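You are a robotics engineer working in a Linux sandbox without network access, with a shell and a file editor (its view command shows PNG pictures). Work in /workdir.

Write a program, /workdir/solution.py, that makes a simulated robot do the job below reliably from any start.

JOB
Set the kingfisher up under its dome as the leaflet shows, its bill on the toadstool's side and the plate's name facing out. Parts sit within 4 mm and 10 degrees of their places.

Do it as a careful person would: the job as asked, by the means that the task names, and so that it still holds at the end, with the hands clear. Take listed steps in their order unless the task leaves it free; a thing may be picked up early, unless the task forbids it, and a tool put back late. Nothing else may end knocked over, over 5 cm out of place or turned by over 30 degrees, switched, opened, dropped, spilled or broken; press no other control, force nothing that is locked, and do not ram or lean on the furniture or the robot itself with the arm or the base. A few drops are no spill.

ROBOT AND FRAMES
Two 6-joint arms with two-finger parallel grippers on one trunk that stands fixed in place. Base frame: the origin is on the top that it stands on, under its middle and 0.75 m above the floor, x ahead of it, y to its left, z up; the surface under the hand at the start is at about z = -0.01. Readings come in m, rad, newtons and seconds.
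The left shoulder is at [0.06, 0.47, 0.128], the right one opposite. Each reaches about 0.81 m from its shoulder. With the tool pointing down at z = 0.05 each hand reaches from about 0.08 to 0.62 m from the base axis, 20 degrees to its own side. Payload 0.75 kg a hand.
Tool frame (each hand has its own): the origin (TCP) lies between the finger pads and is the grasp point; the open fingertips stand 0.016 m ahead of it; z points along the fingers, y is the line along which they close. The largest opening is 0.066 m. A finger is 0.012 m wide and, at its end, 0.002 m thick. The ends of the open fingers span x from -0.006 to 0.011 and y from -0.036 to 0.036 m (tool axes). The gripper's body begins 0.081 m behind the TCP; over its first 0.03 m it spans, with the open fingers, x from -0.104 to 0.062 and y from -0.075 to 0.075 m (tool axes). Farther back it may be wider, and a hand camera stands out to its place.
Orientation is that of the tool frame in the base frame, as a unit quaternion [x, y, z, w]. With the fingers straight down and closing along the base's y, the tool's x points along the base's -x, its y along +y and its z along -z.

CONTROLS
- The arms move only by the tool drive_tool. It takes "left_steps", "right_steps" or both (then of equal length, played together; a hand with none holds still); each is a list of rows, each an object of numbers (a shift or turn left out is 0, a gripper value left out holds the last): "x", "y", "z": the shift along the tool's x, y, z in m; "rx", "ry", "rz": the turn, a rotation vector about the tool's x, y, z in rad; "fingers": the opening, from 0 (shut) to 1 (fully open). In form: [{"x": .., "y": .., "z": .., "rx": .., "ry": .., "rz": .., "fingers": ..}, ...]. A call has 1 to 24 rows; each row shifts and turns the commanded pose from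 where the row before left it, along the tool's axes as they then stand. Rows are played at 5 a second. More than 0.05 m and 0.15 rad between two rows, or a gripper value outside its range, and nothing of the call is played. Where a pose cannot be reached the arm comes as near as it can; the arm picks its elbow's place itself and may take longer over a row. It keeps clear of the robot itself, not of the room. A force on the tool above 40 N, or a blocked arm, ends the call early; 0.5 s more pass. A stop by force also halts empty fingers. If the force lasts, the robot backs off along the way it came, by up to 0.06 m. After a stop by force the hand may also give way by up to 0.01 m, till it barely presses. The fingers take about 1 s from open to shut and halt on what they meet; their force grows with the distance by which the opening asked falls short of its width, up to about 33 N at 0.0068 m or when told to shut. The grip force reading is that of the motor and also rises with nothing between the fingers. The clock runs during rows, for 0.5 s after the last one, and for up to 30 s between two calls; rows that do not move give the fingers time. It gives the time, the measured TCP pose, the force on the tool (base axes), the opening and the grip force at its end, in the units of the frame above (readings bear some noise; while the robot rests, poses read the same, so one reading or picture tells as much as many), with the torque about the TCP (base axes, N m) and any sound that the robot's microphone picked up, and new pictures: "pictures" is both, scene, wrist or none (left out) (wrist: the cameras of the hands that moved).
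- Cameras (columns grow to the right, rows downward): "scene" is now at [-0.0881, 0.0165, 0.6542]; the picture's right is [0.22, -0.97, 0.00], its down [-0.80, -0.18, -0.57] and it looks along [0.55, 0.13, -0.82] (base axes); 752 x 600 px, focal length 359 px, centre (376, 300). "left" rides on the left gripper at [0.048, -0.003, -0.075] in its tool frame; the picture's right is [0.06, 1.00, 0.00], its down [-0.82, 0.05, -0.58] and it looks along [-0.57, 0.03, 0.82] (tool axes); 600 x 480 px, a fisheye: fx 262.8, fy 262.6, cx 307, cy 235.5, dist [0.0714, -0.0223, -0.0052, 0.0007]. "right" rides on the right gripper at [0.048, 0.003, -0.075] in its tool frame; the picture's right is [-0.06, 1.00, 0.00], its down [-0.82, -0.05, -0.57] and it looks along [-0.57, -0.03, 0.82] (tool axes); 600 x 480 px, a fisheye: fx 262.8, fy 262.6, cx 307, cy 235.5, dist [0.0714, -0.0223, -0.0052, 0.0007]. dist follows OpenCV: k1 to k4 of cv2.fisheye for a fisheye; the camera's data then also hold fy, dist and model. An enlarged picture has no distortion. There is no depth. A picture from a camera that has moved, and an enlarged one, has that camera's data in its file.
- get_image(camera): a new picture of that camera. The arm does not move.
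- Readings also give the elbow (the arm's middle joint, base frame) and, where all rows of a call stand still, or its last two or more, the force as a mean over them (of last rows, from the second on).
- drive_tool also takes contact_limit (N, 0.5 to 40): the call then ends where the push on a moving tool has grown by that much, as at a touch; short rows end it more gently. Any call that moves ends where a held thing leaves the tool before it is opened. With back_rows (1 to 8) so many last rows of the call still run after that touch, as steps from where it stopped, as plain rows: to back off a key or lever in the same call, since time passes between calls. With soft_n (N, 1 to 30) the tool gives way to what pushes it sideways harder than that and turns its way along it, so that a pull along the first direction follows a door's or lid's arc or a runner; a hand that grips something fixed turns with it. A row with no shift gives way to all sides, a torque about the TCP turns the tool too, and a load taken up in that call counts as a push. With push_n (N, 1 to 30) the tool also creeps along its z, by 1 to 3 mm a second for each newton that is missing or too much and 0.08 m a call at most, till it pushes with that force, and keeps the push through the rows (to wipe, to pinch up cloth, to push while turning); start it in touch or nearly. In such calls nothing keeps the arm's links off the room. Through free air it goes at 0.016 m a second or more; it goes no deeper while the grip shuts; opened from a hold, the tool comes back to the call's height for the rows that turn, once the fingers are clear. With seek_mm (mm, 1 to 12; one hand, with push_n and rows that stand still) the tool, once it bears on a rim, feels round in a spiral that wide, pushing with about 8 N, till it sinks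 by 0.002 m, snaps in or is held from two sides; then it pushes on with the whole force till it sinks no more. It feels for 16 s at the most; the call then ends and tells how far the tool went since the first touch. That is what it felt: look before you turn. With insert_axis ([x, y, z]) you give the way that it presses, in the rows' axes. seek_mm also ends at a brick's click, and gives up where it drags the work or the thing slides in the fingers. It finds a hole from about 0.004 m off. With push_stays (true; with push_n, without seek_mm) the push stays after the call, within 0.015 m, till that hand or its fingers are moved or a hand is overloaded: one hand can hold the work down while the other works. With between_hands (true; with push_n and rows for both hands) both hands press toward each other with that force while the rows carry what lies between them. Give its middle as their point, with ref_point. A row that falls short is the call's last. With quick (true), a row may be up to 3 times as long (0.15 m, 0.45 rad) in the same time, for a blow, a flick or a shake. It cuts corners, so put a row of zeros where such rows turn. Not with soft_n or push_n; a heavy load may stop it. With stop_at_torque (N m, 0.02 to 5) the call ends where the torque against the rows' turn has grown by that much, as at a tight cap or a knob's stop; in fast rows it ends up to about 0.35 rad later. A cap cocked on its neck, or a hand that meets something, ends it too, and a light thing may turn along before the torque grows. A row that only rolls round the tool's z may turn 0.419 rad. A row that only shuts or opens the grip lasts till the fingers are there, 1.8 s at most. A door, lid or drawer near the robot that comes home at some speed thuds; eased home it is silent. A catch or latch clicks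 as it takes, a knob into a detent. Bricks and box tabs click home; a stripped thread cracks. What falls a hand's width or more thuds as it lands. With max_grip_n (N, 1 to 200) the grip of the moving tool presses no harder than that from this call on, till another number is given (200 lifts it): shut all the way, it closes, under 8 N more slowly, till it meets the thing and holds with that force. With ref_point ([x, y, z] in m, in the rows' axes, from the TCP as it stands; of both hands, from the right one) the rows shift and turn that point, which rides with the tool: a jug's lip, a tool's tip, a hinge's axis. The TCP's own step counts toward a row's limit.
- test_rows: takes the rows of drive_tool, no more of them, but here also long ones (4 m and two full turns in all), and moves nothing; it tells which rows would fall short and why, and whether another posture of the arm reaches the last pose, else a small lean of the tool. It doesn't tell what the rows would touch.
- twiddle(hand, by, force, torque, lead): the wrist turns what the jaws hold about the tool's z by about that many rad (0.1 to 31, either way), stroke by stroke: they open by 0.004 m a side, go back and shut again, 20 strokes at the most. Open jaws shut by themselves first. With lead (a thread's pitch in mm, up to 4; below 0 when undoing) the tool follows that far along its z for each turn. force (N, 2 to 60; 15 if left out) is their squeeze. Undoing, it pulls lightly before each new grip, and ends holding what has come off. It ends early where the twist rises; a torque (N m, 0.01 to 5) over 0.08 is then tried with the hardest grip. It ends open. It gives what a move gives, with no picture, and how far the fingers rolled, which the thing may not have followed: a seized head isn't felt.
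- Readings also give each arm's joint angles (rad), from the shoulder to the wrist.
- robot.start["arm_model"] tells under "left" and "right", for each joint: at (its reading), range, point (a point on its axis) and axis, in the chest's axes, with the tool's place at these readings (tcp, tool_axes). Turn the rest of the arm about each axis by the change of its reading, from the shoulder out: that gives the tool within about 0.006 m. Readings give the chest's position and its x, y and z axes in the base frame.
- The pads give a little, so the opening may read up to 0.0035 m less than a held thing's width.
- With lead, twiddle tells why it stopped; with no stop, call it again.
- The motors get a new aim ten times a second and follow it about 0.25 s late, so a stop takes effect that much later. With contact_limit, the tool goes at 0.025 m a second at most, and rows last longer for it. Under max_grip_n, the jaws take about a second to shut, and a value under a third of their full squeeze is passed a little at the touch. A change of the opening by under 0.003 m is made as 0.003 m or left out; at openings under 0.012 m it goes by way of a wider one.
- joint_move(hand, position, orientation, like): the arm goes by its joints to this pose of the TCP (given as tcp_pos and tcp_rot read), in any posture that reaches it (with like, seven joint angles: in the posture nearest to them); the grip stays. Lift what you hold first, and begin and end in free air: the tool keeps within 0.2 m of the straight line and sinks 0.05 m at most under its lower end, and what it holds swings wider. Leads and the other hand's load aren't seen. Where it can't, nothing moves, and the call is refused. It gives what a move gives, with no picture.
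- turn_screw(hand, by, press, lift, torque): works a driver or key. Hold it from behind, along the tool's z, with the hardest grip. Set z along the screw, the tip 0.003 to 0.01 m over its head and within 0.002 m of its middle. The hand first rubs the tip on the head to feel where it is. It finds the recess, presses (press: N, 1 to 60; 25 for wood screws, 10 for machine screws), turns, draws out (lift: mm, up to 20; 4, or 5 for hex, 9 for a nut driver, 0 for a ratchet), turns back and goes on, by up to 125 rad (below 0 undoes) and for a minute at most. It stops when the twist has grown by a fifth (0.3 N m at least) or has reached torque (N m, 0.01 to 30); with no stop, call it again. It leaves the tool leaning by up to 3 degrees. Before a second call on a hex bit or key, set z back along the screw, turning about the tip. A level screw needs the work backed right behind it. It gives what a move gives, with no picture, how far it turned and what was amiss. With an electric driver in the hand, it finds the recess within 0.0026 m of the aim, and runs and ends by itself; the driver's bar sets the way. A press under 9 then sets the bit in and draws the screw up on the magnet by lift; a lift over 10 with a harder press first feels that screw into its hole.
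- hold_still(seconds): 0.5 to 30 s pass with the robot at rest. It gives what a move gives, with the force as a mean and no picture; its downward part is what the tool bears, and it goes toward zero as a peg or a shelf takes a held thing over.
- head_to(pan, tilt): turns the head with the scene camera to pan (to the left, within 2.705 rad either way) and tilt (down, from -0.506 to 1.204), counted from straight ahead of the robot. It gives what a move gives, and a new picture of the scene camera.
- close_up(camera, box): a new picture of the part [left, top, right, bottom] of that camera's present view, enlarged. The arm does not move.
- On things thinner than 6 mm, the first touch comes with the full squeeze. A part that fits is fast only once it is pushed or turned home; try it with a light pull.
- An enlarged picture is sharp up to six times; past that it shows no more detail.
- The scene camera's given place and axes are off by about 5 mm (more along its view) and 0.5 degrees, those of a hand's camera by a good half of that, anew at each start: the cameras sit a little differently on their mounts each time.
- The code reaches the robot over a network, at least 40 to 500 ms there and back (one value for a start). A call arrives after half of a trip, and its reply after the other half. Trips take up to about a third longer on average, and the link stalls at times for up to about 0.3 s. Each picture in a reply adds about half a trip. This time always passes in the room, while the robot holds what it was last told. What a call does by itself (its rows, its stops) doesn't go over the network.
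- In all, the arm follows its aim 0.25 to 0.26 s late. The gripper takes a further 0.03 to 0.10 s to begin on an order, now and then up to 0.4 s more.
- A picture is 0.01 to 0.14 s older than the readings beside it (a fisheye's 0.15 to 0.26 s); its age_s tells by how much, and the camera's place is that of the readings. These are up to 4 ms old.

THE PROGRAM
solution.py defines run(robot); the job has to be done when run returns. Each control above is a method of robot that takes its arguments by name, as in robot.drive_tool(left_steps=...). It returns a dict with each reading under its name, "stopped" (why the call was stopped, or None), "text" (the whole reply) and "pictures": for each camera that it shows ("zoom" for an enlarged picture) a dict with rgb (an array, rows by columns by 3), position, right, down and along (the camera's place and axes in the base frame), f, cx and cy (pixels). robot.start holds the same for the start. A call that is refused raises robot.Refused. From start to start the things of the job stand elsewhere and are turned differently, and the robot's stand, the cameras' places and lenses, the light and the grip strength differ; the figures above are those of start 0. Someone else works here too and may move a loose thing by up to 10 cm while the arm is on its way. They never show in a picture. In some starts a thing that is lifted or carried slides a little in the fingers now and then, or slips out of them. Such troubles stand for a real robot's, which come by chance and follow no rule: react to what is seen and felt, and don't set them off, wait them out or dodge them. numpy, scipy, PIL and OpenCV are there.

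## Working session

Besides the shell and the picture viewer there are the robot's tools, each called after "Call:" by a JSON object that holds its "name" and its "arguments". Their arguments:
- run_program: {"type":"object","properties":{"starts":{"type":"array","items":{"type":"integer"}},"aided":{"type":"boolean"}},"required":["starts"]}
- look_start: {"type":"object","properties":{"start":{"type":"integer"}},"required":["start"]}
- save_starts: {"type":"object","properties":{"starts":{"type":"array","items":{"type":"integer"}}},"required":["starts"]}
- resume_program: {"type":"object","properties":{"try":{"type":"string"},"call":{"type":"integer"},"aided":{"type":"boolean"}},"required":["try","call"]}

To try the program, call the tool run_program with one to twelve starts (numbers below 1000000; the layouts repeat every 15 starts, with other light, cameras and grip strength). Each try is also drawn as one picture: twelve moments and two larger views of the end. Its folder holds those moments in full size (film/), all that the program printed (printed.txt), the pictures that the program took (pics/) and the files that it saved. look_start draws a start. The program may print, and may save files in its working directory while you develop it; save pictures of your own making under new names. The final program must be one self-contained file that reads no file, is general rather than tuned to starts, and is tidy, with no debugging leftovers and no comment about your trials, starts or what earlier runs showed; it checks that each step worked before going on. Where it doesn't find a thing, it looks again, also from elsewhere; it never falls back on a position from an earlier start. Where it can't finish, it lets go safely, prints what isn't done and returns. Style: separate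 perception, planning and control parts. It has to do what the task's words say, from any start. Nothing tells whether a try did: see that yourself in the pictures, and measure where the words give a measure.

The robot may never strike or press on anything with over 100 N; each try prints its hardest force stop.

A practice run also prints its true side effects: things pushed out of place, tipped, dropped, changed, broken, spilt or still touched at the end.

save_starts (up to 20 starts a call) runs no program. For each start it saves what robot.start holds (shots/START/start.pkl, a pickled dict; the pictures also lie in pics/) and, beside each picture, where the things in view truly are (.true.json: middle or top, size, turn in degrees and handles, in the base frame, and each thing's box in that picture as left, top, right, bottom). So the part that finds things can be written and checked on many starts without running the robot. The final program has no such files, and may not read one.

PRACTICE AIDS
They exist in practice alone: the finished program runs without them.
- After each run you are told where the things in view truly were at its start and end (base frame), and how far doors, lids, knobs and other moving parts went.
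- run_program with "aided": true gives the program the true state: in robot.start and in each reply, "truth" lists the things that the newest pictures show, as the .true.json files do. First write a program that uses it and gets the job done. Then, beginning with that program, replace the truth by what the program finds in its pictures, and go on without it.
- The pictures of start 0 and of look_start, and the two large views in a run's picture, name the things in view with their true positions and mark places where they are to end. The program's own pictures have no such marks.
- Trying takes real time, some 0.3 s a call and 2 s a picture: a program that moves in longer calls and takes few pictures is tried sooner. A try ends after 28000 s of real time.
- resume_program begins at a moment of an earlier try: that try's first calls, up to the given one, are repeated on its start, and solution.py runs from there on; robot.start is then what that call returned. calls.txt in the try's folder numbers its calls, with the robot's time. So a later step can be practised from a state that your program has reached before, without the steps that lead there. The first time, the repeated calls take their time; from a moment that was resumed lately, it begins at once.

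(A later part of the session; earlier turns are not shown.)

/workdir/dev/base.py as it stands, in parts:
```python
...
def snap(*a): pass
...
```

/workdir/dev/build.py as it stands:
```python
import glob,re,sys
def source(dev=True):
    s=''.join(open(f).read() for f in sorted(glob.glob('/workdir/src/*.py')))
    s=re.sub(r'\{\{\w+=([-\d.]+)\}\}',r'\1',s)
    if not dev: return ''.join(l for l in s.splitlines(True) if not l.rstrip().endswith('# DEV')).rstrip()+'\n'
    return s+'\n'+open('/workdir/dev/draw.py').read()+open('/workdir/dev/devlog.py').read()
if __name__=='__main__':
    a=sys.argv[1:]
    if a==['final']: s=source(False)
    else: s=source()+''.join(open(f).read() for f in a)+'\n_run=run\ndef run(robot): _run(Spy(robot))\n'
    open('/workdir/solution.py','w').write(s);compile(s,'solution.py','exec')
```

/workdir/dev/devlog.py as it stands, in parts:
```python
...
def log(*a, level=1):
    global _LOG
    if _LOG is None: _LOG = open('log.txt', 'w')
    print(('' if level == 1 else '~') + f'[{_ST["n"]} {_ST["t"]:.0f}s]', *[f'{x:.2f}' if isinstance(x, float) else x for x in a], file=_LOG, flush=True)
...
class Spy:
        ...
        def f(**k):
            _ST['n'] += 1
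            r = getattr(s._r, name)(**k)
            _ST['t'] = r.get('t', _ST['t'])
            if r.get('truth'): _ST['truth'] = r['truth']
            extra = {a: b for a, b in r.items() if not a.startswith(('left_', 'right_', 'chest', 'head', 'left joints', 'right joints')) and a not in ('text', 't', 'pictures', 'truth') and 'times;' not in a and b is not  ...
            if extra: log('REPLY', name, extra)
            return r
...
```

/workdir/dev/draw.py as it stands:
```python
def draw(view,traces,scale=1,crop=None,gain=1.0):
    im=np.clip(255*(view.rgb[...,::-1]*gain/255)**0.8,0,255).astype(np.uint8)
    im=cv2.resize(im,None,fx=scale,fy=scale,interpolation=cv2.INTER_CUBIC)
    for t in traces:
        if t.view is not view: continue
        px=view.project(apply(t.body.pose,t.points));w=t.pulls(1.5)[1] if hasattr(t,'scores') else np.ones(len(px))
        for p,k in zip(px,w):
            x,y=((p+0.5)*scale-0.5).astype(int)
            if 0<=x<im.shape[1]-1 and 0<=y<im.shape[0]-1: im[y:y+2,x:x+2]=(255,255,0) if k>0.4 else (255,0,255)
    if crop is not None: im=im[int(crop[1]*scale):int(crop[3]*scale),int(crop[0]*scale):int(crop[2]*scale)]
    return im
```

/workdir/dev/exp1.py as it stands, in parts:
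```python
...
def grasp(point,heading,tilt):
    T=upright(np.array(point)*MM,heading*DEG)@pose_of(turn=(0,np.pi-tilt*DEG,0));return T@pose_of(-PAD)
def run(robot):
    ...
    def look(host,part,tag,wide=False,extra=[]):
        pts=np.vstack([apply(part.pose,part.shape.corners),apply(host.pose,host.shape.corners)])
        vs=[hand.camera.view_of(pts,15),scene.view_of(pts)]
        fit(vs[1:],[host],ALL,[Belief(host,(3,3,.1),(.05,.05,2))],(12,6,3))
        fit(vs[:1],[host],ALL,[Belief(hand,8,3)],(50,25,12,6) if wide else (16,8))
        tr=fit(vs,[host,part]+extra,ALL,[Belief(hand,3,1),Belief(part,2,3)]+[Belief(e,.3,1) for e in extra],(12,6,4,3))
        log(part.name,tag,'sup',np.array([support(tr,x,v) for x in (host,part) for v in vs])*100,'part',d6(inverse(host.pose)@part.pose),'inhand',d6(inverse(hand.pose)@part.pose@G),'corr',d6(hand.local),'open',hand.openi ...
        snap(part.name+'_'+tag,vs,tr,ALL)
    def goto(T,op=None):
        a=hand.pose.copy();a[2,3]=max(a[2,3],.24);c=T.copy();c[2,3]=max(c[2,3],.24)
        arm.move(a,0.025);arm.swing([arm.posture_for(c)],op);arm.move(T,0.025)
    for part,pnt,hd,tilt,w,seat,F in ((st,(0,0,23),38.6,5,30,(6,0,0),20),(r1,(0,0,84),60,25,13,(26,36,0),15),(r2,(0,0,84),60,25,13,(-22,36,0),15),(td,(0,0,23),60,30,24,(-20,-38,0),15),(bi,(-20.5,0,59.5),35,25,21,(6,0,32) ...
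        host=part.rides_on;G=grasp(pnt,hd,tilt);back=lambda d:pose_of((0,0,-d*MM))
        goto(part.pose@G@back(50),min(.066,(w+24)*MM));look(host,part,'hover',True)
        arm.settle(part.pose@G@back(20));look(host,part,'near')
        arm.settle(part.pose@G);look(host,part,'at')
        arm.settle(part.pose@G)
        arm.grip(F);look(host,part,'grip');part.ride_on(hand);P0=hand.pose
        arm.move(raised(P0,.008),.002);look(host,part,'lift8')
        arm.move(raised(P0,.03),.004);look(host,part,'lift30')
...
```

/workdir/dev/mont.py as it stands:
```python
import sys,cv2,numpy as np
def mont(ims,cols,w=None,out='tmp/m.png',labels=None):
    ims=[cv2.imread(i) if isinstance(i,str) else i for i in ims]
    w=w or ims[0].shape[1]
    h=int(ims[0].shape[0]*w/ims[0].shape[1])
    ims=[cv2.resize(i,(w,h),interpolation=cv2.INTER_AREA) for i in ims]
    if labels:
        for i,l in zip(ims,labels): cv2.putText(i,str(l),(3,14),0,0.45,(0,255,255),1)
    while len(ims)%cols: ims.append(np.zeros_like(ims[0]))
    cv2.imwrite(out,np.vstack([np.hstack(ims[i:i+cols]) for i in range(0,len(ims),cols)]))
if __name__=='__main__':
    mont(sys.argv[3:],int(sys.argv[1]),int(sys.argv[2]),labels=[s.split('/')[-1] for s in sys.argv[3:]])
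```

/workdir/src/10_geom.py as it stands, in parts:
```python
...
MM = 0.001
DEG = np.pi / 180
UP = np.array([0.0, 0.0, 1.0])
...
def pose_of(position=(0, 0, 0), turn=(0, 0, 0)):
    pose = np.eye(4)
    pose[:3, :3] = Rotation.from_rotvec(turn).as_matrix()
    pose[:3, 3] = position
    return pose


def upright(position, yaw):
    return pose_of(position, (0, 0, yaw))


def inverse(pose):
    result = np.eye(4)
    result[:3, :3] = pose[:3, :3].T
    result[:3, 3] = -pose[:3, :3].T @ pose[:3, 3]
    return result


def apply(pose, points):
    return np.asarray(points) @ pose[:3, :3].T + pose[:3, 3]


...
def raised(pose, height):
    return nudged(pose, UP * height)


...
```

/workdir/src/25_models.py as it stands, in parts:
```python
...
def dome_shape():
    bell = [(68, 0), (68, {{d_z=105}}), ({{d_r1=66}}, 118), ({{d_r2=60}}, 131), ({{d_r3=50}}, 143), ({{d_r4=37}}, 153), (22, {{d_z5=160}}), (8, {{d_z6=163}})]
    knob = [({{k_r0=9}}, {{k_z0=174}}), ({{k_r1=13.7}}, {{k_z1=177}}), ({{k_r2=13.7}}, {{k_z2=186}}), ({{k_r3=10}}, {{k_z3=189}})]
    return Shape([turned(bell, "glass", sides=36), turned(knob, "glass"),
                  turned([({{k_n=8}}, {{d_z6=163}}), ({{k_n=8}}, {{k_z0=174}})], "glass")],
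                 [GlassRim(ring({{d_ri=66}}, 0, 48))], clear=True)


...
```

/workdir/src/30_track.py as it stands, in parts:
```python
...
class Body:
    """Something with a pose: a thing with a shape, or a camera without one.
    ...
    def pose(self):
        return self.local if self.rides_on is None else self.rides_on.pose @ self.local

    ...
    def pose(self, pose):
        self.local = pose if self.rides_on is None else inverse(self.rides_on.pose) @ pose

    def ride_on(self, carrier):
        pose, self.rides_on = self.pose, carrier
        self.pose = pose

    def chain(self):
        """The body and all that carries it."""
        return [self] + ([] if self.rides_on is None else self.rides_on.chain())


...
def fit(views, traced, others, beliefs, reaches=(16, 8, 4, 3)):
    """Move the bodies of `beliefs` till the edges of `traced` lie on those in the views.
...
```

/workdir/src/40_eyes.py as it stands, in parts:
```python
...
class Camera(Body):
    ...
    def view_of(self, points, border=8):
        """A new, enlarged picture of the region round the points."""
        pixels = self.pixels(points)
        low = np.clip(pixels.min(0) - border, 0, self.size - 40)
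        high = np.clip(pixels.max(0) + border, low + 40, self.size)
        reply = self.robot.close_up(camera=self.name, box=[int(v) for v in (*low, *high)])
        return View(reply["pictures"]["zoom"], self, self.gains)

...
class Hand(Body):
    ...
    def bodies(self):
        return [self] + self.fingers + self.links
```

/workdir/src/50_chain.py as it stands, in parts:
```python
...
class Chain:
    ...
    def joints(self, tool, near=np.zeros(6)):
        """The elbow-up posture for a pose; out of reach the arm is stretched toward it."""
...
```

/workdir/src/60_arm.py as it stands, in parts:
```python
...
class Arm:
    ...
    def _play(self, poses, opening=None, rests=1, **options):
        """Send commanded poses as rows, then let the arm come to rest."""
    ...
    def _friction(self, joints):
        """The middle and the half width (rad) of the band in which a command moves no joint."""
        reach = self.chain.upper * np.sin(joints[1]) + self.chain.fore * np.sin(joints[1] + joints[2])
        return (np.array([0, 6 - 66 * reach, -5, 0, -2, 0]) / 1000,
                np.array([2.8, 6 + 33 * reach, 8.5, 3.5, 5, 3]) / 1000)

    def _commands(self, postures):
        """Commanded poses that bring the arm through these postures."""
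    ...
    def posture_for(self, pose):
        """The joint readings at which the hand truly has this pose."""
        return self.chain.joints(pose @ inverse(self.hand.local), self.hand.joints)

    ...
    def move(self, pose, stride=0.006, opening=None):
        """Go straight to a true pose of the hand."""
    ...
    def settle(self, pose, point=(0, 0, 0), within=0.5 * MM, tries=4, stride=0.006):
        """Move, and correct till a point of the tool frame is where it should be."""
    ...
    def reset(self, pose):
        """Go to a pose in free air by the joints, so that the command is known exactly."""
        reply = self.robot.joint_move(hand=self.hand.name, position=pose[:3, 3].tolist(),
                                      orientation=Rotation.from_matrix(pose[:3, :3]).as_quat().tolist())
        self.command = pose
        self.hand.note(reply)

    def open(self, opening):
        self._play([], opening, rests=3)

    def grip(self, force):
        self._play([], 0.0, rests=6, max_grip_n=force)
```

```bash
cd /workdir; d=$(ls -d runs/* | tail -1); grep -v '^~' $d/log.txt | sed 's/  */ /g; s/corr.*open/open/' | cut -c1-170
```

```text
[2 2s] fingers 0.85 [ 51.2 -2.6 -79.6]
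[3 2s] plinth 0.83 [338.1 104.6 15.1 0.3 0.2 -93. ]
[4 2s] gblock 0.89 [ 308.2 317.3 9.8 0.7 -0.1 -108.8]
[5 2s] bblock 0.85 [ 158.2 275.3 9.1 0.6 -0.1 -100.1]
[10 10s] stump hover sup [74.5 84.5 58.7 59.6] part [-74.6 -0.9 0.7 -1.4 0.5 0.5] inhand [-1.9 3.8 48.2 -0.3 1.4 -1.7] open 54.00 [-1.0, 0.5, 4.5]
[16 16s] stump near sup [73.3 84.5 53.9 53.7] part [-74.5 -0.9 0.6 -1.7 0.4 0.3] inhand [-1.8 0.2 19.6 0.3 -0.1 0.5] open 54.00 [5.8, -5.4, -1.5]
[22 23s] stump at sup [69.5 84.6 56. 44.4] part [-74.7 -0.8 0.7 -1.6 1.5 0.4] inhand [-0.5 -0. 0.5 -0.3 0.5 0. ] open 54.00 [4.3, -5.8, -0.6]
[26 28s] stump grip sup [73.5 84.5 55.9 37.4] part [-74.7 -1.1 0.8 -1.3 1.4 0.5] inhand [ 1.1 -0.1 0. -0. 0. -0.3] open 28.60 [-3.2, 5.0, 0.0]
[29 30s] stump lift8 sup [80.3 84.1 56.6 30.1] part [-75.8 -2.5 9.6 -0. 1.4 -0.3] inhand [ 1.2 -0.1 -0.3 -0.5 0.3 -0.2] open 28.60 [0.2, -2.1, -7.1]
[32 34s] stump lift30 sup [84. 84.1 54.4 23.3] part [-75.8 -1.4 30.5 0.5 1. 0.4] inhand [ 1.3 -0.1 -0.3 -0.9 0.3 -0.2] open 28.60 [0.2, -2.5, -6.7]
[37 42s] stump over sup [84.9 82.6 66. 61.6] part [ 3.7 5.5 48.1 -2.7 0.4 -0.3] inhand [ 1.2 -0.1 -0.1 -0.3 0.2 -0. ] open 28.60 [0.9, -0.9, 4.1]
[43 50s] stump h27 sup [83.9 81.6 57.8 57.3] part [ 4.3 1.5 26.4 -0. 0.4 0.5] inhand [ 1. -0.2 0.3 -0.4 0.3 0.1] open 28.60 [2.5, -2.3, -4.5]
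[49 56s] stump h19 sup [86. 81.1 59.8 56.9] part [ 6.5 0.3 19. -0. -0.1 0.2] inhand [ 0.9 -0.1 0.7 -0.3 0.2 -0.2] open 28.60 [4.5, -7.8, -2.1]
[55 62s] stump h17 sup [85.5 80.7 60.7 56.3] part [ 6.4 0.2 16.8 -0.2 -0.1 0. ] inhand [ 1.1 -0. 0.4 -0. 0.2 -0.3] open 28.60 [-6.5, 7.4, -1.4]
[58 64s] stump h11 sup [85.6 81.1 66.3 51.8] part [ 5.7 -0.9 11.5 -1.4 1.1 -0.9] inhand [ 0.8 -0.1 0. 0.3 2.1 0.7] open 28.60 [-0.8, -1.1, 3.2]
[61 67s] stump h7 sup [86.1 80.3 71. 61.8] part [ 5.5 -0.7 6.5 -0.2 1. 0.8] inhand [ 0.8 -0.2 -0.2 -0.3 2.5 0.1] open 28.60 [6.0, -9.2, -1.5]
[64 69s] stump h0 sup [86.5 80.2 71.6 66.6] part [ 5.9 -0.7 0.5 -0.5 1.7 -0.4] inhand [ 0.4 -0.2 0.2 -0.6 4.1 0.7] open 28.60 [5.4, -9.1, -0.5]
[67 72s] stump h-1 sup [86.7 80.5 71. 62.4] part [ 6.1 -1.1 0.8 -1.4 0. -1.3] inhand [ 0.3 -0.3 -0.1 0.4 5.2 1.8] open 28.60 [3.3, -6.2, 1.7]
[70 74s] stump open sup [87.1 80.5 73.7 65. ] part [ 5.9 -0.8 0.1 -0.6 0.8 -0.8] inhand [ 1.5 -2.3 -0.1 -0.7 5.7 1.3] open 40.50 [6.9, -8.0, -0.7]
[73 77s] stump back sup [81.6 81.8 71.7 66.8] part [ 5.9 -0.5 -0.3 -0.6 0.7 -1.2] inhand [ 1.1 -1.2 44.2 -0.7 5.8 1.6] open 40.50 [-0.5, -0.5, -5.4]
[78 86s] bulrush hover sup [88.8 89.3 83.1 83.5] part [-59.9 0. 0.3 -0. 0.2 -2.3] inhand [ 1.9 -0.8 53.7 2.3 1.4 1.9] open 36.50 [0.3, 0.4, 4.0]
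[84 93s] bulrush near sup [88.6 89.3 85.6 82.2] part [-59.9 0.1 0.3 0. 0.1 -2.8] inhand [ 0.1 -1.7 20. 0.4 -0.2 0.6] open 36.50 [7.9, -2.0, -1.4]
[90 99s] bulrush at sup [88.3 89.3 83.9 80.9] part [-59.9 0.1 0.4 0. -0.1 -2.2] inhand [-0.4 -1.9 -0.9 0. -0.3 -1.1] open 36.50 [2.8, 0.4, -5.2]
[95 105s] bulrush grip sup [88.2 89.3 82.3 82. ] part [-59.4 0.1 0.7 0.1 0.4 -1.2] inhand [-0.5 -0.1 0.2 -0.9 0.1 -0.9] open 12.20 [2.7, 0.5, -0.3]
[98 108s] bulrush lift8 sup [88.2 89.2 81.7 82.8] part [-59.3 0. 6.5 -0. 0.3 -1.4] inhand [-0.5 -0.1 0.2 -0.9 0.1 -0.9] open 12.20 [2.7, -1.4, -7.1]
[101 111s] bulrush lift30 sup [87.9 88.9 82.5 81.9] part [-60.2 1.1 31.7 0. 0.6 -1.5] inhand [-0.5 -0.1 0.2 -1. 0.1 -1.3] open 12.20 [0.8, -0.2, -6.1]
[106 120s] bulrush over sup [85.1 85.3 77. 75.4] part [25. 33.3 46.3 -1.9 -0.3 0.4] inhand [-0.3 -0.1 0.1 -1.3 -0.2 -1.9] open 12.20 [0.7, -0.7, 3.6]
[112 126s] bulrush h27 sup [84.5 84. 76.3 70.8] part [24.3 36. 25.8 -0.2 0.2 0.7] inhand [-0.4 -0.1 0.2 -1.4 -0.1 -2.2] open 12.20 [1.9, -1.8, -3.8]
[118 133s] bulrush h19 sup [84.8 84.3 74.9 66.8] part [26.5 35.5 19.8 0. 0. 0.5] inhand [-0.4 -0.1 0.2 -1.6 -0.2 -2.6] open 12.20 [-0.4, -0.7, -4.1]
[124 138s] bulrush h17 sup [84. 84. 74.2 66.2] part [25.4 37.1 17. -0.1 -0. 0.7] inhand [-0.5 -0.1 0.4 -1.8 -0. -3.3] open 12.20 [-3.4, 5.6, -0.6]
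[127 141s] bulrush h11 sup [84. 82.8 67.5 58. ] part [26. 36.1 10.5 -0.1 -0.1 -0.2] inhand [-0.7 0. 0.7 -1.4 0.1 -3.5] open 12.20 [0.9, -0.6, 4.8]
[130 143s] bulrush h7 sup [83.9 83.4 69.6 61.5] part [25.6 36.4 6. 0.3 -0.3 0.7] inhand [-0.5 -0. 0.3 -1.6 -0.2 -3.8] open 12.20 [1.4, -2.0, 4.1]
[133 146s] bulrush h0 sup [84.2 83.2 70.1 56.8] part [25.9 36. 0.1 0.3 0.1 0.3] inhand [-0.4 -0.1 0.3 -2. -0.4 -4. ] open 12.20 [-0.3, -1.5, 5.1]
[136 148s] bulrush h-1 sup [84.8 82.8 66.5 55.3] part [26.1 36.1 0.1 -0.2 0.1 0.2] inhand [-0.5 -0.1 0.2 -2.4 0.2 -4.4] open 12.20 [-2.3, 1.5, 7.5]
[139 151s] bulrush open sup [84.1 83.3 74.2 56.5] part [26.1 36.3 -0. 1.6 -0.4 0.8] inhand [ 2.3 -1.1 -0.8 -3.2 -1.6 -4.6] open 24.00 [1.5, -3.5, 1.9]
[142 154s] bulrush back sup [85.9 83.7 76.4 57.6] part [26. 36.1 0.2 0. -0.1 1.2] inhand [-1.1 0.4 43.1 -3. -0.7 -5.6] open 24.00 [1.0, -0.1, -4.9]
[147 162s] bulrush hover sup [89. 89.2 83.2 80. ] part [ 0.1 0. 0.4 -0. 0.3 -3. ] inhand [ 2.7 1.6 50.7 1.6 1.2 2.2] open 37.00 [-1.3, 0.0, 5.3]
[153 169s] bulrush near sup [88.9 89.1 85.6 79.4] part [ 0.1 0. 0.3 -0.1 0.2 -3.3] inhand [-0.2 -1.1 19.8 0.3 0.1 0.7] open 37.00 [7.0, -2.6, 0.9]
[159 175s] bulrush at sup [88.9 88.8 84.5 82.6] part [ 0. 0.1 0.2 -0.1 -0.1 -2.9] inhand [-0.7 0. -0.4 -0.2 -0.3 -0.3] open 37.00 [1.4, -0.3, -6.5]
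[166 184s] bulrush grip sup [88.9 88.8 81.7 80.4] part [-0. 0. 0.3 -0.1 0. -3.2] inhand [ 0.7 0. -0.2 -0. 0. 0.1] open 11.90 [1.3, -1.2, 0.2]
[169 187s] bulrush lift8 sup [88.7 88.7 81.7 81.1] part [-0.4 -0.4 6.3 -0.1 -0. -3.2] inhand [ 0.8 -0. -0.2 -0.1 -0.3 0. ] open 11.90 [2.1, -0.8, -7.4]
[172 190s] bulrush lift30 sup [88.6 89.2 82.4 80.3] part [ 0.8 0.8 30.7 -0.1 -0.2 -2.8] inhand [ 0.8 0. -0.2 -0.3 -0.3 -0.5] open 11.90 [2.0, -0.6, -6.1]
[177 197s] bulrush over sup [83.1 85.6 75.5 79.3] part [-24.4 34.5 47.6 -1.5 -0.2 -1.5] inhand [ 0.6 0. 0.3 0.2 -0.3 0.6] open 11.90 [1.1, -0.3, 3.2]
[183 204s] bulrush h27 sup [84.2 84.4 69.7 70. ] part [-23.1 36. 25.8 -0.4 0.3 -0.7] inhand [ 0.7 0.1 0.2 0.6 -0.4 1.4] open 11.90 [7.0, -7.3, -0.2]
[189 210s] bulrush h19 sup [83.9 84.1 73.9 64.6] part [-24.5 36.1 16.4 -0.2 0.3 -0.6] inhand [ 0.6 0.1 0.3 0.8 -0.3 2. ] open 11.90 [5.2, -5.3, -1.8]
[195 216s] bulrush h17 sup [84. 84. 70.1 63. ] part [-22.4 34.7 16.3 -0.2 0.2 -1.3] inhand [ 0.8 0.1 0. 1.2 -0.5 2.9] open 11.90 [3.5, -3.8, -1.1]
[198 219s] bulrush h11 sup [81.8 83.6 61.6 58.9] part [-22.5 37.1 10.2 0.2 -0.7 -0.6] inhand [ 0. 0.2 1.2 1.9 -0.5 3.7] open 11.90 [1.5, -0.7, 4.8]
[201 221s] bulrush h7 sup [81.8 83.6 60.4 60.8] part [-22.4 36.8 6.1 0.4 -0.1 -0.8] inhand [ 0.2 0.3 1.2 2.3 -1.1 4.4] open 11.90 [-5.0, 7.6, -2.1]
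[204 224s] bulrush h0 sup [80.8 83.1 63.2 62. ] part [-21.5 37. 1.5 0.4 0.2 -0.6] inhand [ 0.7 0.3 0.5 2.4 -1.5 4.9] open 11.90 [-4.4, 7.0, 0.5]
[207 226s] bulrush h-1 sup [82.5 82.8 60.2 60.5] part [-21.7 36.4 -0.2 -0.1 0.3 -0.6] inhand [ 0.5 0.2 0.6 2.2 -0.9 5.4] open 11.90 [-0.1, -1.8, 6.0]
[210 228s] bulrush open sup [82.6 83.1 63.6 60.6] part [-21.7 36.7 -0.3 1.8 -0.3 -1.3] inhand [ 3.1 -0.2 -0.4 2.1 -2.8 6.1] open 24.00 [-1.7, 2.8, -1.5]
[213 232s] bulrush back sup [84.6 83.7 70.7 66.2] part [-21.7 36.7 -0.7 0. -0.8 -0.9] inhand [-0.2 2.1 44.1 2.7 -1.9 5. ] open 24.00 [0.8, 0.4, -4.8]
[218 239s] toadstool hover sup [88.8 86.9 54.8 61. ] part [60.1 -0.1 0.3 -0.7 -0.5 -1.8] inhand [ 1.1 0.6 53.4 2.2 1.4 1.3] open 48.10 [0.1, 0.4, 4.9]
[224 246s] toadstool near sup [88.7 85.6 57.1 54.4] part [60.1 -0.1 0.1 -0.6 -0.5 -1.9] inhand [ 0.1 -1.9 19.8 0.2 -0.3 0. ] open 48.10 [5.4, -5.2, -3.9]
[230 252s] toadstool at sup [88.1 84. 58.4 63.3] part [59.9 0.4 0.1 0.6 -0.4 -1.9] inhand [ 0.6 -0.9 -0.6 -0.5 -1. 1.1] open 48.10 [5.2, -5.9, -2.8]
[235 259s] toadstool grip sup [88. 85.6 53.7 57.8] part [60.6 -0. 0.2 0.3 -0.3 -1.9] inhand [-1.6 0.2 0.4 0.4 0.3 -0.5] open 22.70 [4.7, -5.0, -0.1]
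[238 262s] toadstool lift8 sup [88.4 85.6 56.1 63.6] part [60.8 0.1 8. -0.6 -0.4 -1.7] inhand [-1.8 0.3 0.6 0.6 1.1 -0.9] open 22.70 [1.6, -3.1, -4.4]
[241 265s] toadstool lift30 sup [88.7 86.4 58. 56.2] part [61.1 -0.2 30.8 0.1 -0. -1.7] inhand [-1.5 -0. 0.2 -0.1 0.8 -0.7] open 22.70 [1.3, -0.8, -6.4]
[246 273s] toadstool over sup [73.1 81.8 56.2 0. ] part [-21. -38.6 45.7 -0.1 -0.4 -0.4] inhand [-0.7 0.1 -1.3 0. -0.5 -0.5] open 22.70 [0.8, -0.4, 3.6]
[252 280s] toadstool h27 sup [70.8 81.3 63. 0. ] part [-21.5 -37.9 26.2 -0. 0.3 0.2] inhand [-0.7 0.1 -1.1 0. -0.5 -0.6] open 22.70 [-2.5, 4.8, 0.0]
[258 286s] toadstool h19 sup [69.4 81.1 63.5 0. ] part [-18.8 -37.8 19. -0.1 -0.2 -0.6] inhand [-0.8 0.1 -0.7 0.2 -0.4 -0.3] open 22.70 [-1.0, 1.0, -5.1]
[264 292s] toadstool h17 sup [70.1 80.5 62.1 0. ] part [-20.4 -37.7 15.9 -0. 0. 0.9] inhand [-0.9 0.1 -0.5 -0.3 -0.5 -1.3] open 22.70 [0.7, -0.5, -5.7]
[267 294s] toadstool h11 sup [69.9 81.3 63.4 0. ] part [-20.7 -38.5 12.8 0.4 0. -0.1] inhand [-0.7 0.2 -1. -0.3 -0.4 -1.5] open 22.70 [-0.5, 0.8, 3.9]
[270 296s] toadstool h7 sup [70.9 81.3 59.5 0. ] part [-20. -38.7 4.3 0.2 0. 0. ] inhand [-0.8 0. -0.8 -0.5 -1. -1.7] open 22.70 [-0.2, 0.1, 4.2]
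[273 298s] toadstool h0 sup [70.6 81.2 58.8 0. ] part [-19.9 -38.2 0.7 -0.8 0. 0.3] inhand [-1. 0. -0.7 -0.6 -0.1 -1.9] open 22.70 [-0.5, -2.2, 3.9]
[276 301s] toadstool h-1 sup [69.5 81.6 61.5 0. ] part [-19.2 -37.2 -0.1 -2.7 1.9 -0.3] inhand [-2.2 -0. 0.7 -0.9 3.3 -1.4] open 22.70 [0.1, -0.4, 9.4]
[279 303s] toadstool open sup [70.3 81.6 63.3 0. ] part [-19.7 -37.9 -0. 0.5 -0.3 -0. ] inhand [ 1.2 -0.3 -0.7 -0.7 -0.4 -1.6] open 34.80 [1.6, -0.8, -0.1]
[282 307s] toadstool back sup [77.4 86. 69.4 0. ] part [-19.6 -37.9 -0.1 0.3 0.3 0.1] inhand [-3.8 0.5 41.8 -1.3 -0.7 -1.8] open 34.80 [3.7, -7.1, -3.4]
[287 315s] bird hover sup [86.2 85.3 64.1 66.4] part [-0.1 -0.2 1.9 -0.7 -5.2 0.8] inhand [ 2.6 10.9 51.3 -0.1 1.1 -2.8] open 44.80 [-2.2, 2.7, 5.5]
[293 322s] bird near sup [85.2 83.9 63.9 66.3] part [-0.5 0.1 1.8 -0.4 -4.7 0.9] inhand [ 0.8 -0.8 19.6 -0.2 -0.1 0.4] open 44.80 [2.4, -1.3, -5.9]
[299 328s] bird at sup [85. 85.2 54.7 67.7] part [ 0. -1.2 1.2 -3.2 -5. 1.8] inhand [-1.9 -0.3 1. 1.9 1.1 -1.6] open 44.80 [0.5, -2.1, -6.1]
[304 334s] bird grip sup [84.3 83.2 55. 67.4] part [ 0.2 -1. 1. -4.4 -4.7 3.3] inhand [ 0.4 1.5 0.2 -0.5 1.1 -1.3] open 24.60 [-3.2, 2.7, 1.8]
[307 337s] bird lift8 sup [67.7 8.2 45.7 7.5] part [ -6.4 -10.1 6.3 -7.9 -2.1 -3.8] inhand [ 1.4 0.1 -0.8 -2.4 3.3 -6.9] open 21.30 [-1.4, -2.1, -7.2]
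[310 342s] bird lift30 sup [79. 8.5 45.9 15.2] part [ 6.1 -5.5 29. -9.6 -0.6 3.7] inhand [ 0.6 -0.3 0.2 -5.7 5.3 -9.1] open 20.50 [1.7, 0.1, -5.8]
[315 350s] bird over sup [70.8 83.2 45. 23.1] part [-1.2 13.5 83.5 4.7 0.6 1.2] inhand [ 2.6 -0.9 -2.6 -7.5 5.4 -7.1] open 20.50 [0.7, -0.3, 4.1]
[320 356s] bird h27 sup [73.7 80. 47.6 22.1] part [ 2.7 1.7 59.1 1.6 0.8 2.1] inhand [ 2.1 -1.2 -1.8 -9.5 4.2 -7.3] open 20.50 [-1.8, 3.7, -0.2]
[326 363s] bird h19 sup [74. 80.4 53.5 55.3] part [ 3.2 6.3 51.9 4.5 1.8 1.7] inhand [ 2.4 -2. -2.1 -15.2 3.1 -6.6] open 20.50 [2.9, -2.9, -3.6]
[332 370s] bird h17 sup [75.4 81.6 51.8 53. ] part [ 6.6 1.8 52.3 1.4 -0. 0.7] inhand [ 2.9 -2.3 -2.5 -16.3 1.6 -5.7] open 20.50 [1.8, 0.1, 8.2]
[335 373s] bird h11 sup [76.1 81.8 47.7 52.7] part [ 7.5 3.5 52.6 0.2 0.5 0.5] inhand [ 3.1 -2.6 -3.1 -17.9 2.5 -5.6] open 20.50 [-5.8, 5.6, 7.8]
[338 376s] bird h7 sup [75.7 81.6 43.2 53.9] part [ 7.8 5.5 52.5 -0. 0.9 -1.7] inhand [ 2.6 -3.3 -4. -19.5 4.6 -2.4] open 20.50 [1.3, 1.3, 17.9]
[341 380s] bird h0 sup [78.8 81. 22. 21.5] part [ 7.8 5.3 42.8 -6.1 1.8 7.8] inhand [ -1. -3.1 -4.8 -21.2 7.7 -10.1] open 21.10 [-0.7, 2.3, 17.9]
[344 385s] bird h-1 sup [78.8 79.1 25.3 23. ] part [ 6.6 2.4 39. -6.2 -1.7 4.9] inhand [ -4.4 -1.5 -6.7 -21. 9. -16.2] open 21.60 [-2.7, 1.9, 18.0]
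[347 387s] bird open sup [74.4 80.2 2.7 0.5] part [ 6.1 3.7 38.3 -9.2 -5.2 4.1] inhand [-14.8 1.1 -20.7 -16.5 4.1 -16.9] open 33.50 [0.6, -1.2, 4.1]
[350 391s] bird back sup [70.8 82.3 0.4 0.2] part [ 6. 3.9 38.3 -8.8 -5.2 4.3] inhand [-12.7 -4.6 21.7 -17.4 4.1 -17.7] open 33.50 [-0.9, -1.2, -5.8]
[355 401s] plate hover sup [33.2 7.6 60.9 3.8] part [73.2 4.8 2.8 2.8 -1.5 3. ] inhand [-20.8 10.5 35.3 7.1 -8.1 -1.9] open 65.60 [-0.7, -0.5, 4.4]
[361 408s] plate near sup [32.1 11.9 59.8 0. ] part [75.4 7.3 1.3 4.3 0.3 3.8] inhand [-1.3 3.3 24. -1.9 0.3 0.9] open 65.60 [0.1, 0.4, -6.6]
[367 414s] plate at sup [31.5 12.6 63.6 0. ] part [76.2 10.4 -0.1 5.4 0.5 4.2] inhand [-1.9 0.7 6. -2. 0.4 0.4] open 65.60 [-0.6, -6.2, -1.9]
[374 425s] plate grip sup [84.4 7.5 18.3 0.1] part [78.4 9.5 -0.2 5.8 1.2 3.5] inhand [-18.9 -9. 20.5 -9. 1.9 -6. ] open 0.00 [-0.4, -2.2, -4.0]
[377 428s] plate lift8 sup [84.9 8.7 35.2 0.1] part [77.9 8.1 5.6 5.6 0.8 3. ] inhand [-18.4 -7.8 20.8 -8.8 1.9 -6.3] open 0.00 [0.9, -0.6, -6.1]
[380 431s] plate lift30 sup [84. 0.1 0.1 0.3] part [77.6 7.4 30.3 5.5 0.5 2.6] inhand [-18.3 -7.7 20.8 -8.9 1.9 -6.4] open 0.00 [1.2, 0.5, -6.3]
[385 439s] plate over sup [28.2 79.3 0.1 0. ] part [ 3.7 -74. 49.4 0.5 8.2 -2.9] inhand [-18.3 -7.7 20.8 -8.9 1.9 -6.4] open 0.00 [-1.6, -1.2, 3.5]
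[391 447s] plate h21 sup [21. 82.3 4.7 0. ] part [ 0.4 -77. 14.8 -3.2 3.4 -0.2] inhand [-19.1 -8.6 20.3 -9.3 1.7 -5.1] open 0.00 [0.0, -0.3, -5.9]
[397 454s] plate h13 sup [23.4 80.7 5.9 0. ] part [ 1.8 -82.4 12.6 -1.6 1. 1.6] inhand [-20.1 -10.3 19.2 -8.5 1.5 -5.9] open 0.00 [0.2, 1.1, -6.5]
[402 459s] plate h11 sup [23.9 82.7 1.6 0. ] part [ 3.2 -77.7 5. -3.2 0.3 3.7] inhand [-20.9 -10. 18.8 -8.3 1.6 -6.3] open 0.00 [1.6, -7.7, -2.0]
[405 463s] plate h5 sup [24.4 82.9 1.3 0.1] part [ 2.9 -78.5 7. 0.3 -3.5 0.7] inhand [-21.1 -9.6 18.9 -8.4 1.6 -6.4] open 0.00 [-7.1, 2.3, 17.7]
[408 466s] plate h1 sup [22.2 82.6 0.9 0. ] part [ 5.5 -76.4 5.1 -0.2 -0.9 0.2] inhand [-21. -10.2 18.8 -8.3 1.6 -6.3] open 0.00 [-9.8, 18.6, 23.8]
[411 469s] plate h0 sup [23.6 81.1 4.7 0. ] part [ 5.9 -68.8 1. -4. -1.1 1.9] inhand [-22.5 -9.7 17.9 -7.7 1.6 -7.5] open 0.00 [0.3, 7.2, 24.1]
[414 472s] plate h-1 sup [27.5 80.9 5. 0. ] part [ 5.4 -71.9 1.3 -9.5 -1.2 0.1] inhand [-22. -10.4 18.1 -7.9 1.7 -7. ] open 0.00 [1.8, -1.4, 23.5]
[415 475s] REPLY drive_tool {'left hand out of reach, approached as far as the arm can': "row 1 (row 1: the arm can't take that pose from this posture; short by 0.0 m and
[417 475s] plate open sup [29.4 71.7 0.9 0. ] part [ 5.6 -72.1 1.1 -9.4 -1. -0.1] inhand [-17.3 -7.7 19.1 -8.1 -0.8 -5.6] open 11.60 [-0.4, 1.6, 5.3]
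[420 478s] plate back sup [19. 83.7 1. 0.1] part [ 4.3 -72.3 0.6 -9.5 -1.2 -0.6] inhand [-25.9 -17.2 69. -9.2 3.7 -7.6] open 11.90 [2.5, -7.5, -4.4]
```

```bash
cd /workdir; d=runs/006_start0/snap; python3 dev/mont.py 2 900 $d/0299*.jpg $d/0304*.jpg $d/0307*.jpg $d/0310*.jpg $d/0326*.jpg $d/0258*.jpg; grep '^~' runs/006_start0/log.txt | sed -n '30,52p' | sed 's/  */ /g'
```

```text
~[85 95s] settle [-1.5 -0.3 -1.2] [0.2 0.2 0.1]
~[86 96s] settle [-0.7 -0.9 -0.2] [ 0.1 -0. -0.6]
~[87 98s] settle [ 0.9 0.6 -0.3] [-0.4 0.1 1. ]
~[88 99s] settle [ 0.7 0.8 -0.6] [ 0.3 -0.3 -0.5]
~[91 101s] settle [-1. 0.5 -1. ] [-0. 0.2 0. ]
~[92 102s] settle [-0.3 0.3 0.2] [-0. 0.1 -0.1]
~[107 123s] settle [-0.3 0.8 -1.5] [-0.1 0.3 -0.1]
~[108 124s] settle [ 0.3 0.7 -1.6] [ 0.3 -0.2 -0. ]
~[109 125s] settle [-1.3 0.5 -1.8] [0. 0.5 0.1]
~[110 126s] settle [-0.3 1.3 -0.8] [0.2 0.2 0.1]
~[113 129s] settle [0.8 0.8 0.4] [ 0.1 -0.2 -0.1]
~[114 130s] settle [-0.7 -0.9 -0.1] [-0.2 0.1 -0.3]
~[115 131s] settle [-0.7 -0.4 -0.5] [ 0. 0.1 -0.1]
~[116 133s] settle [-0.3 -0.5 0.6] [ 0. 0.1 -0.1]
~[119 135s] settle [ 0. -0.8 0.3] [-0.2 -0.1 0. ]
~[120 136s] settle [-1.1 0.2 0. ] [-0. 0.2 -0.1]
~[121 137s] settle [ 1.5 -1.4 1.2] [-0.3 -0.3 -0.2]
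~[122 138s] settle [1. 0.4 0.4] [-0.1 -0. 0. ]
~[125 141s] settle [ 0.3 0.1 -0.8] [ 0.2 -0.3 -0.1]
~[128 143s] settle [ 0.1 0.5 -0.9] [-0.1 0. 0.3]
~[131 146s] settle [-0.2 -0.2 0.2] [-0.1 -0.1 -0.1]
~[134 148s] settle [ 0.7 -0.9 0.5] [-0.2 0. -0.4]
~[148 165s] settle [-0.2 2. -2.5] [0. 0.2 0.3]
```

View /workdir/tmp/m.png

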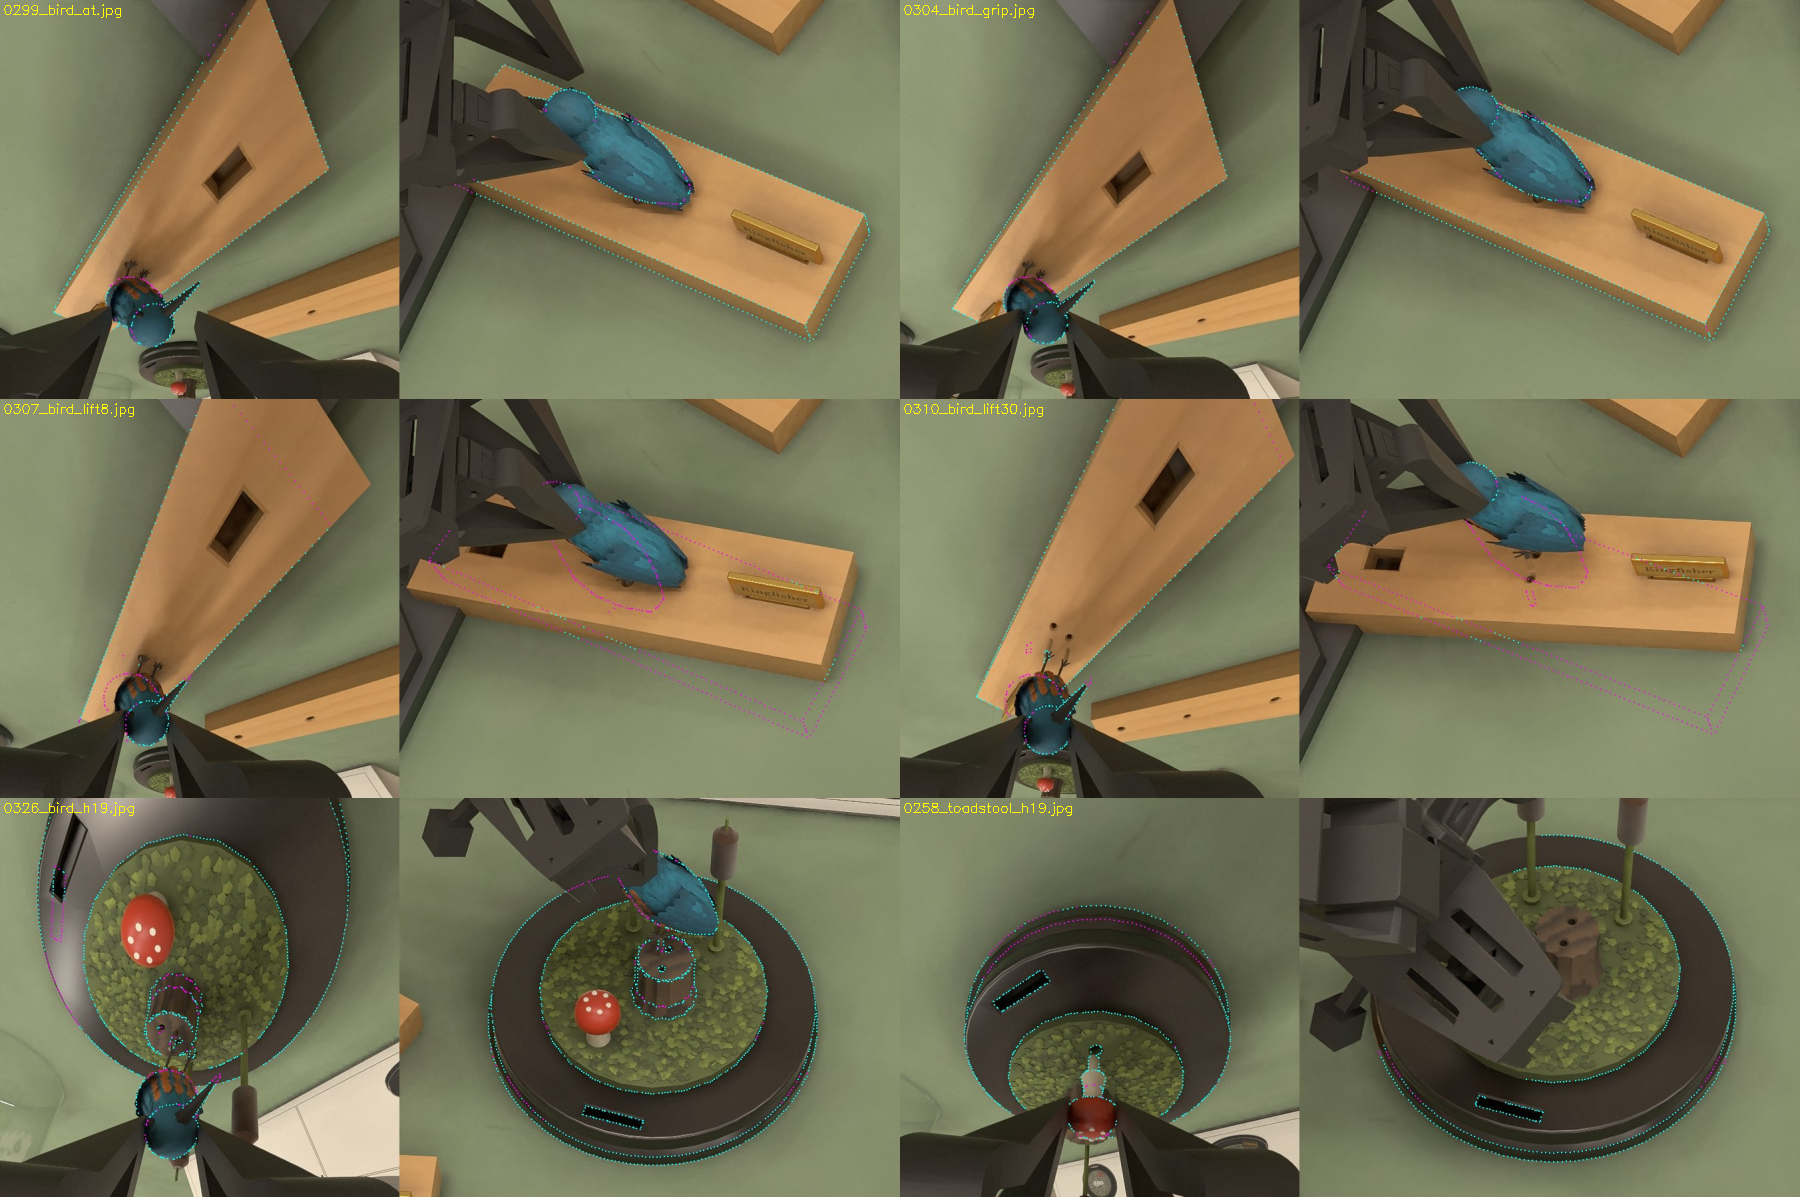

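```bash
cd /workdir; python3 - <<'E'
s=open('dev/exp1.py').read()
s=s[:s.index("    for part,pnt,hd")]
s+='''    rng=np.random.default_rng(0);out=[]
    T=pl.pose@grasp((0,0,100),45,25);goto(T)
    for i in range(90):
        q0=hand.joints.copy();dq=np.zeros(6)
        tgt=arm.posture_for(T)+rng.normal(0,.004,6);m=rng.random(6)<.5;dq[m]=(tgt-q0)[m]
        c0=arm.chain.joints(arm.command,q0)
        arm._play(arm._commands([q0+dq]),rests=1 if i<60 else 3);out.append((q0,dq,c0,arm.chain.joints(arm.command,q0),hand.joints.copy(),*arm._friction(q0)))
    _pk.dump(out,open('small.pkl','wb'))
    back=lambda d:pose_of((0,0,-d*MM))
    part=bi;host=b;G=grasp((-19,0,57),0,15)
    goto(part.pose@G@back(40),.045);look(host,part,'hover',True)
    arm.settle(part.pose@G,tries=2);look(host,part,'at');arm.settle(part.pose@G)
    arm.grip(15);part.ride_on(hand);P0=hand.pose;log(hand.opening/MM)
    arm.move(raised(P0,.03),.003);look(host,part,'lift30')
    rb=rh.bodies()
    B=upright((.30,.03,.25),-90*DEG);goto(B@inverse(bi.local))
    def zz(tag,cam,pts):
        v=cam.view_of(pts,10);tr=fit([v],[bi],ALL,[],(3,));snap(tag,[v],tr,ALL)
    feet=lambda:apply(bi.pose,np.array(list(itertools.product((-14,14),(-14,14),(-20,15))))*MM)
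    body=lambda:apply(bi.pose,bi.shape.corners)
    zz('w',hand.camera,body());zz('wf',hand.camera,feet());zz('s',scene,body())
    for hd,tl,yw in ((65,90,-90),(65,90,-25),(65,90,10),(65,65,-25)):
        B=upright((.30,.03,.27),yw*DEG);arm.move(B@inverse(bi.local),.02)
        R=grasp((0,0,0),hd,tl);R[:3,3]=B[:3,3]+UP*.02-R[:3,:3]@np.array([.025,0,.085]);ra.reset(R)
        zz('r',rh.camera,body());zz('s',scene,body())
    arm.move(upright((.25,.25,.27),-90*DEG)@inverse(bi.local),.03)
    dm=Body('dome',dome_shape(),upright((.249,-.118,-.015),0))
    for tl,d in ((60,60),(90,80),(90,30),(50,20)):
        ra.reset(dm.pose@grasp((0,0,185),62,tl)@back(d))
        for pts in (dm.shape.corners,dm.shape.solids[1].corners*(2.5,2.5,1)):
            v=rh.camera.view_of(apply(dm.pose,pts),20);snap('dome',[v],fit([v],[dm],rb,[],(3,)),[dm]+rb)
'''
open('dev/exp2.py','w').write(s)
E
python3 dev/build.py dev/exp2.py
```

```text
(no output)
```

Call:
{"name": "run_program", "arguments": {"starts": [0]}}

```text
start 0: the program crashed; ended at 157 s after 125 calls; force stops 0; side effects: kf bird is still touched; picture: runs/007_start0/film.png
truly, at the start (base frame, m): stump middle [0.17, 0.345, 0.023], turned -101.0 degrees; bulrush middle [0.326, 0.369, 0.057], turned -109.0 degrees; bulrush middle [0.306, 0.312, 0.057], turned -109.0 degrees; toadstool middle [0.287, 0.255, 0.024], turned -109.0 degrees; wired kingfisher middle [0.159, 0.287, 0.042], turned -101.0 degrees; kingfisher plate middle [0.142, 0.197, 0.019], turned -101.0 degrees; knobbed dome middle [0.246, -0.123, 0.085], turned -120.0 degrees; groundwork block middle [0.306, 0.312, 0.002], turned -109.0 degrees; bird block middle [0.156, 0.271, 0.002], turned -101.0 degrees; mossy plinth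 middle [0.335, 0.099, 0.005], turned -94.0 degrees; kingfisher leaflet middle [0.595, 0.097, 0.123], turned -84.0 degrees
truly, at the end (base frame, m): stump middle [0.17, 0.345, 0.023], turned -101.0 degrees; bulrush middle [0.326, 0.369, 0.057], turned -109.0 degrees; bulrush middle [0.306, 0.312, 0.057], turned -109.0 degrees; toadstool middle [0.287, 0.255, 0.024], turned -109.0 degrees; wired kingfisher middle [0.298, 0.049, 0.296], turned -91.0 degrees; kingfisher plate middle [0.142, 0.197, 0.019], turned -101.0 degrees; knobbed dome middle [0.246, -0.123, 0.085], turned -120.0 degrees; mossy plinth middle [0.335, 0.099, 0.005], turned -94.0 degrees; kingfisher leaflet middle [0.595, 0.097, 0.123], turned -84.0 degrees; groundwork block middle [0.306, 0.312, 0.002], turned -109.0 degrees; bird block middle [0.156, 0.271, 0.002], turned -101.0 degrees
Traceback (most recent call last):
  File "solution.py", line 878, in run
    def run(robot): _run(Spy(robot))
                    ~~~~^^^^^^^^^^^^
  File "solution.py", line 867, in run
    B=upright((.30,.03,.27),yw*DEG);arm.move(B@inverse(bi.local),.02)
                                    ~~~~~~~~^^^^^^^^^^^^^^^^^^^^^^^^^
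  File "solution.py", line 751, in move
    raise Failure("the place is out of reach")
<run_path>.Failure: the place is out of reach
```

```bash
cd /workdir; d=$(ls -d runs/* | tail -1); grep -v '^~' $d/log.txt | tail -n +5 | sed 's/  */ /g; s/corr.*open/open/' | cut -c1-170; python3 - <<'E'
import pickle,glob,numpy as np,sys
sys.path.insert(0,'dev');from mont import mont
np.set_printoptions(suppress=True,precision=1,linewidth=200)
d=sorted(glob.glob('runs/*'))[-1]
q0,dq,c0,c1,q1,mid,half=[np.array(x)*1e3 for x in zip(*pickle.load(open(d+'/small.pkl','rb')))]
for j in range(6):
    mv=abs(dq[:,j])>1.2;s=np.sign(dq[:,j]);rev=s*(c0-q0-mid)[:,j]<0.3*half[:,j];e=s*((q1-q0)-dq)[:,j]
    a=(q1-q0)[:,j];l=(c1-q1-mid)[:,j]
    print(j,'still sd %.1f'%a[~mv].std(),*['%s n%d %.1f±%.1f'%(n,m.sum(),e[m].mean(),e[m].std()) for n,m in (('same',mv&~rev),('rev+',mv&rev&(s>0)),('rev-',mv&rev&(s<0)))],'lead+ %.1f±%.1f lead- %.1f±%.1f half %.1f'%(l[a>1].mean(),l[a>1].std(),l[a<-1].mean(),l[a<-1].std(),half[0,j]))
F=sorted(glob.glob(d+'/snap/*.jpg'))[4:];F=[f for f in F if not f.endswith('_s.jpg')]
mont(F[:5]+F[6:11],5,400,labels=[f.split('/')[-1] for f in F[:5]+F[6:11]])
E
```

```text
[103 127s] bird hover sup [87.5 84.8 50.5 60.5] part [-0.1 0.1 2.4 0.4 -4.9 0.1] inhand [-0.8 -0.4 35.5 -0.1 0.5 -1.2] open 45.10 [0.2, 2.5, 5.0]
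[107 131s] bird at sup [87.1 84.8 52.9 63.6] part [ 3.8 -1. 4.9 -0. -8.6 -1.1] inhand [ 2.4 -0.5 -2.6 0.7 -4.4 1.5] open 45.10 [-0.8, -0.1, -4.6]
[112 141s] 21.60
[115 144s] bird lift30 sup [85.8 85.2 56.2 64. ] part [ 8.5 -4.2 37.8 -4.8 -11.5 -1.4] inhand [ 1.4 0.4 -2.8 4.7 -2.8 -1.7] open 21.60 [2.3, -0.1, -6.6]
0 still sd 1.2 same n11 0.6±1.9 rev+ n14 0.2±1.6 rev- n15 -0.3±2.1 lead+ 1.6±1.9 lead- -1.8±2.1 half 2.8
1 still sd 1.7 same n14 -0.8±1.9 rev+ n12 -1.8±1.9 rev- n12 -3.7±2.1 lead+ 12.3±11.8 lead- -17.3±8.0 half 18.3
2 still sd 2.4 same n11 1.5±3.1 rev+ n13 2.5±3.4 rev- n13 -1.2±3.0 lead+ 1.4±5.3 lead- -6.1±5.5 half 8.5
3 still sd 3.9 same n22 2.7±3.9 rev+ n5 -0.4±2.1 rev- n8 -1.2±2.4 lead+ -1.0±3.5 lead- 0.4±3.6 half 3.5
4 still sd 4.1 same n12 -0.4±3.1 rev+ n12 -1.5±4.1 rev- n12 0.2±4.7 lead+ 2.4±5.5 lead- -1.0±4.4 half 5.0
5 still sd 5.3 same n18 2.0±5.8 rev+ n8 3.0±3.2 rev- n8 0.3±2.5 lead+ 0.3±5.3 lead- 0.9±4.3 half 3.0
```

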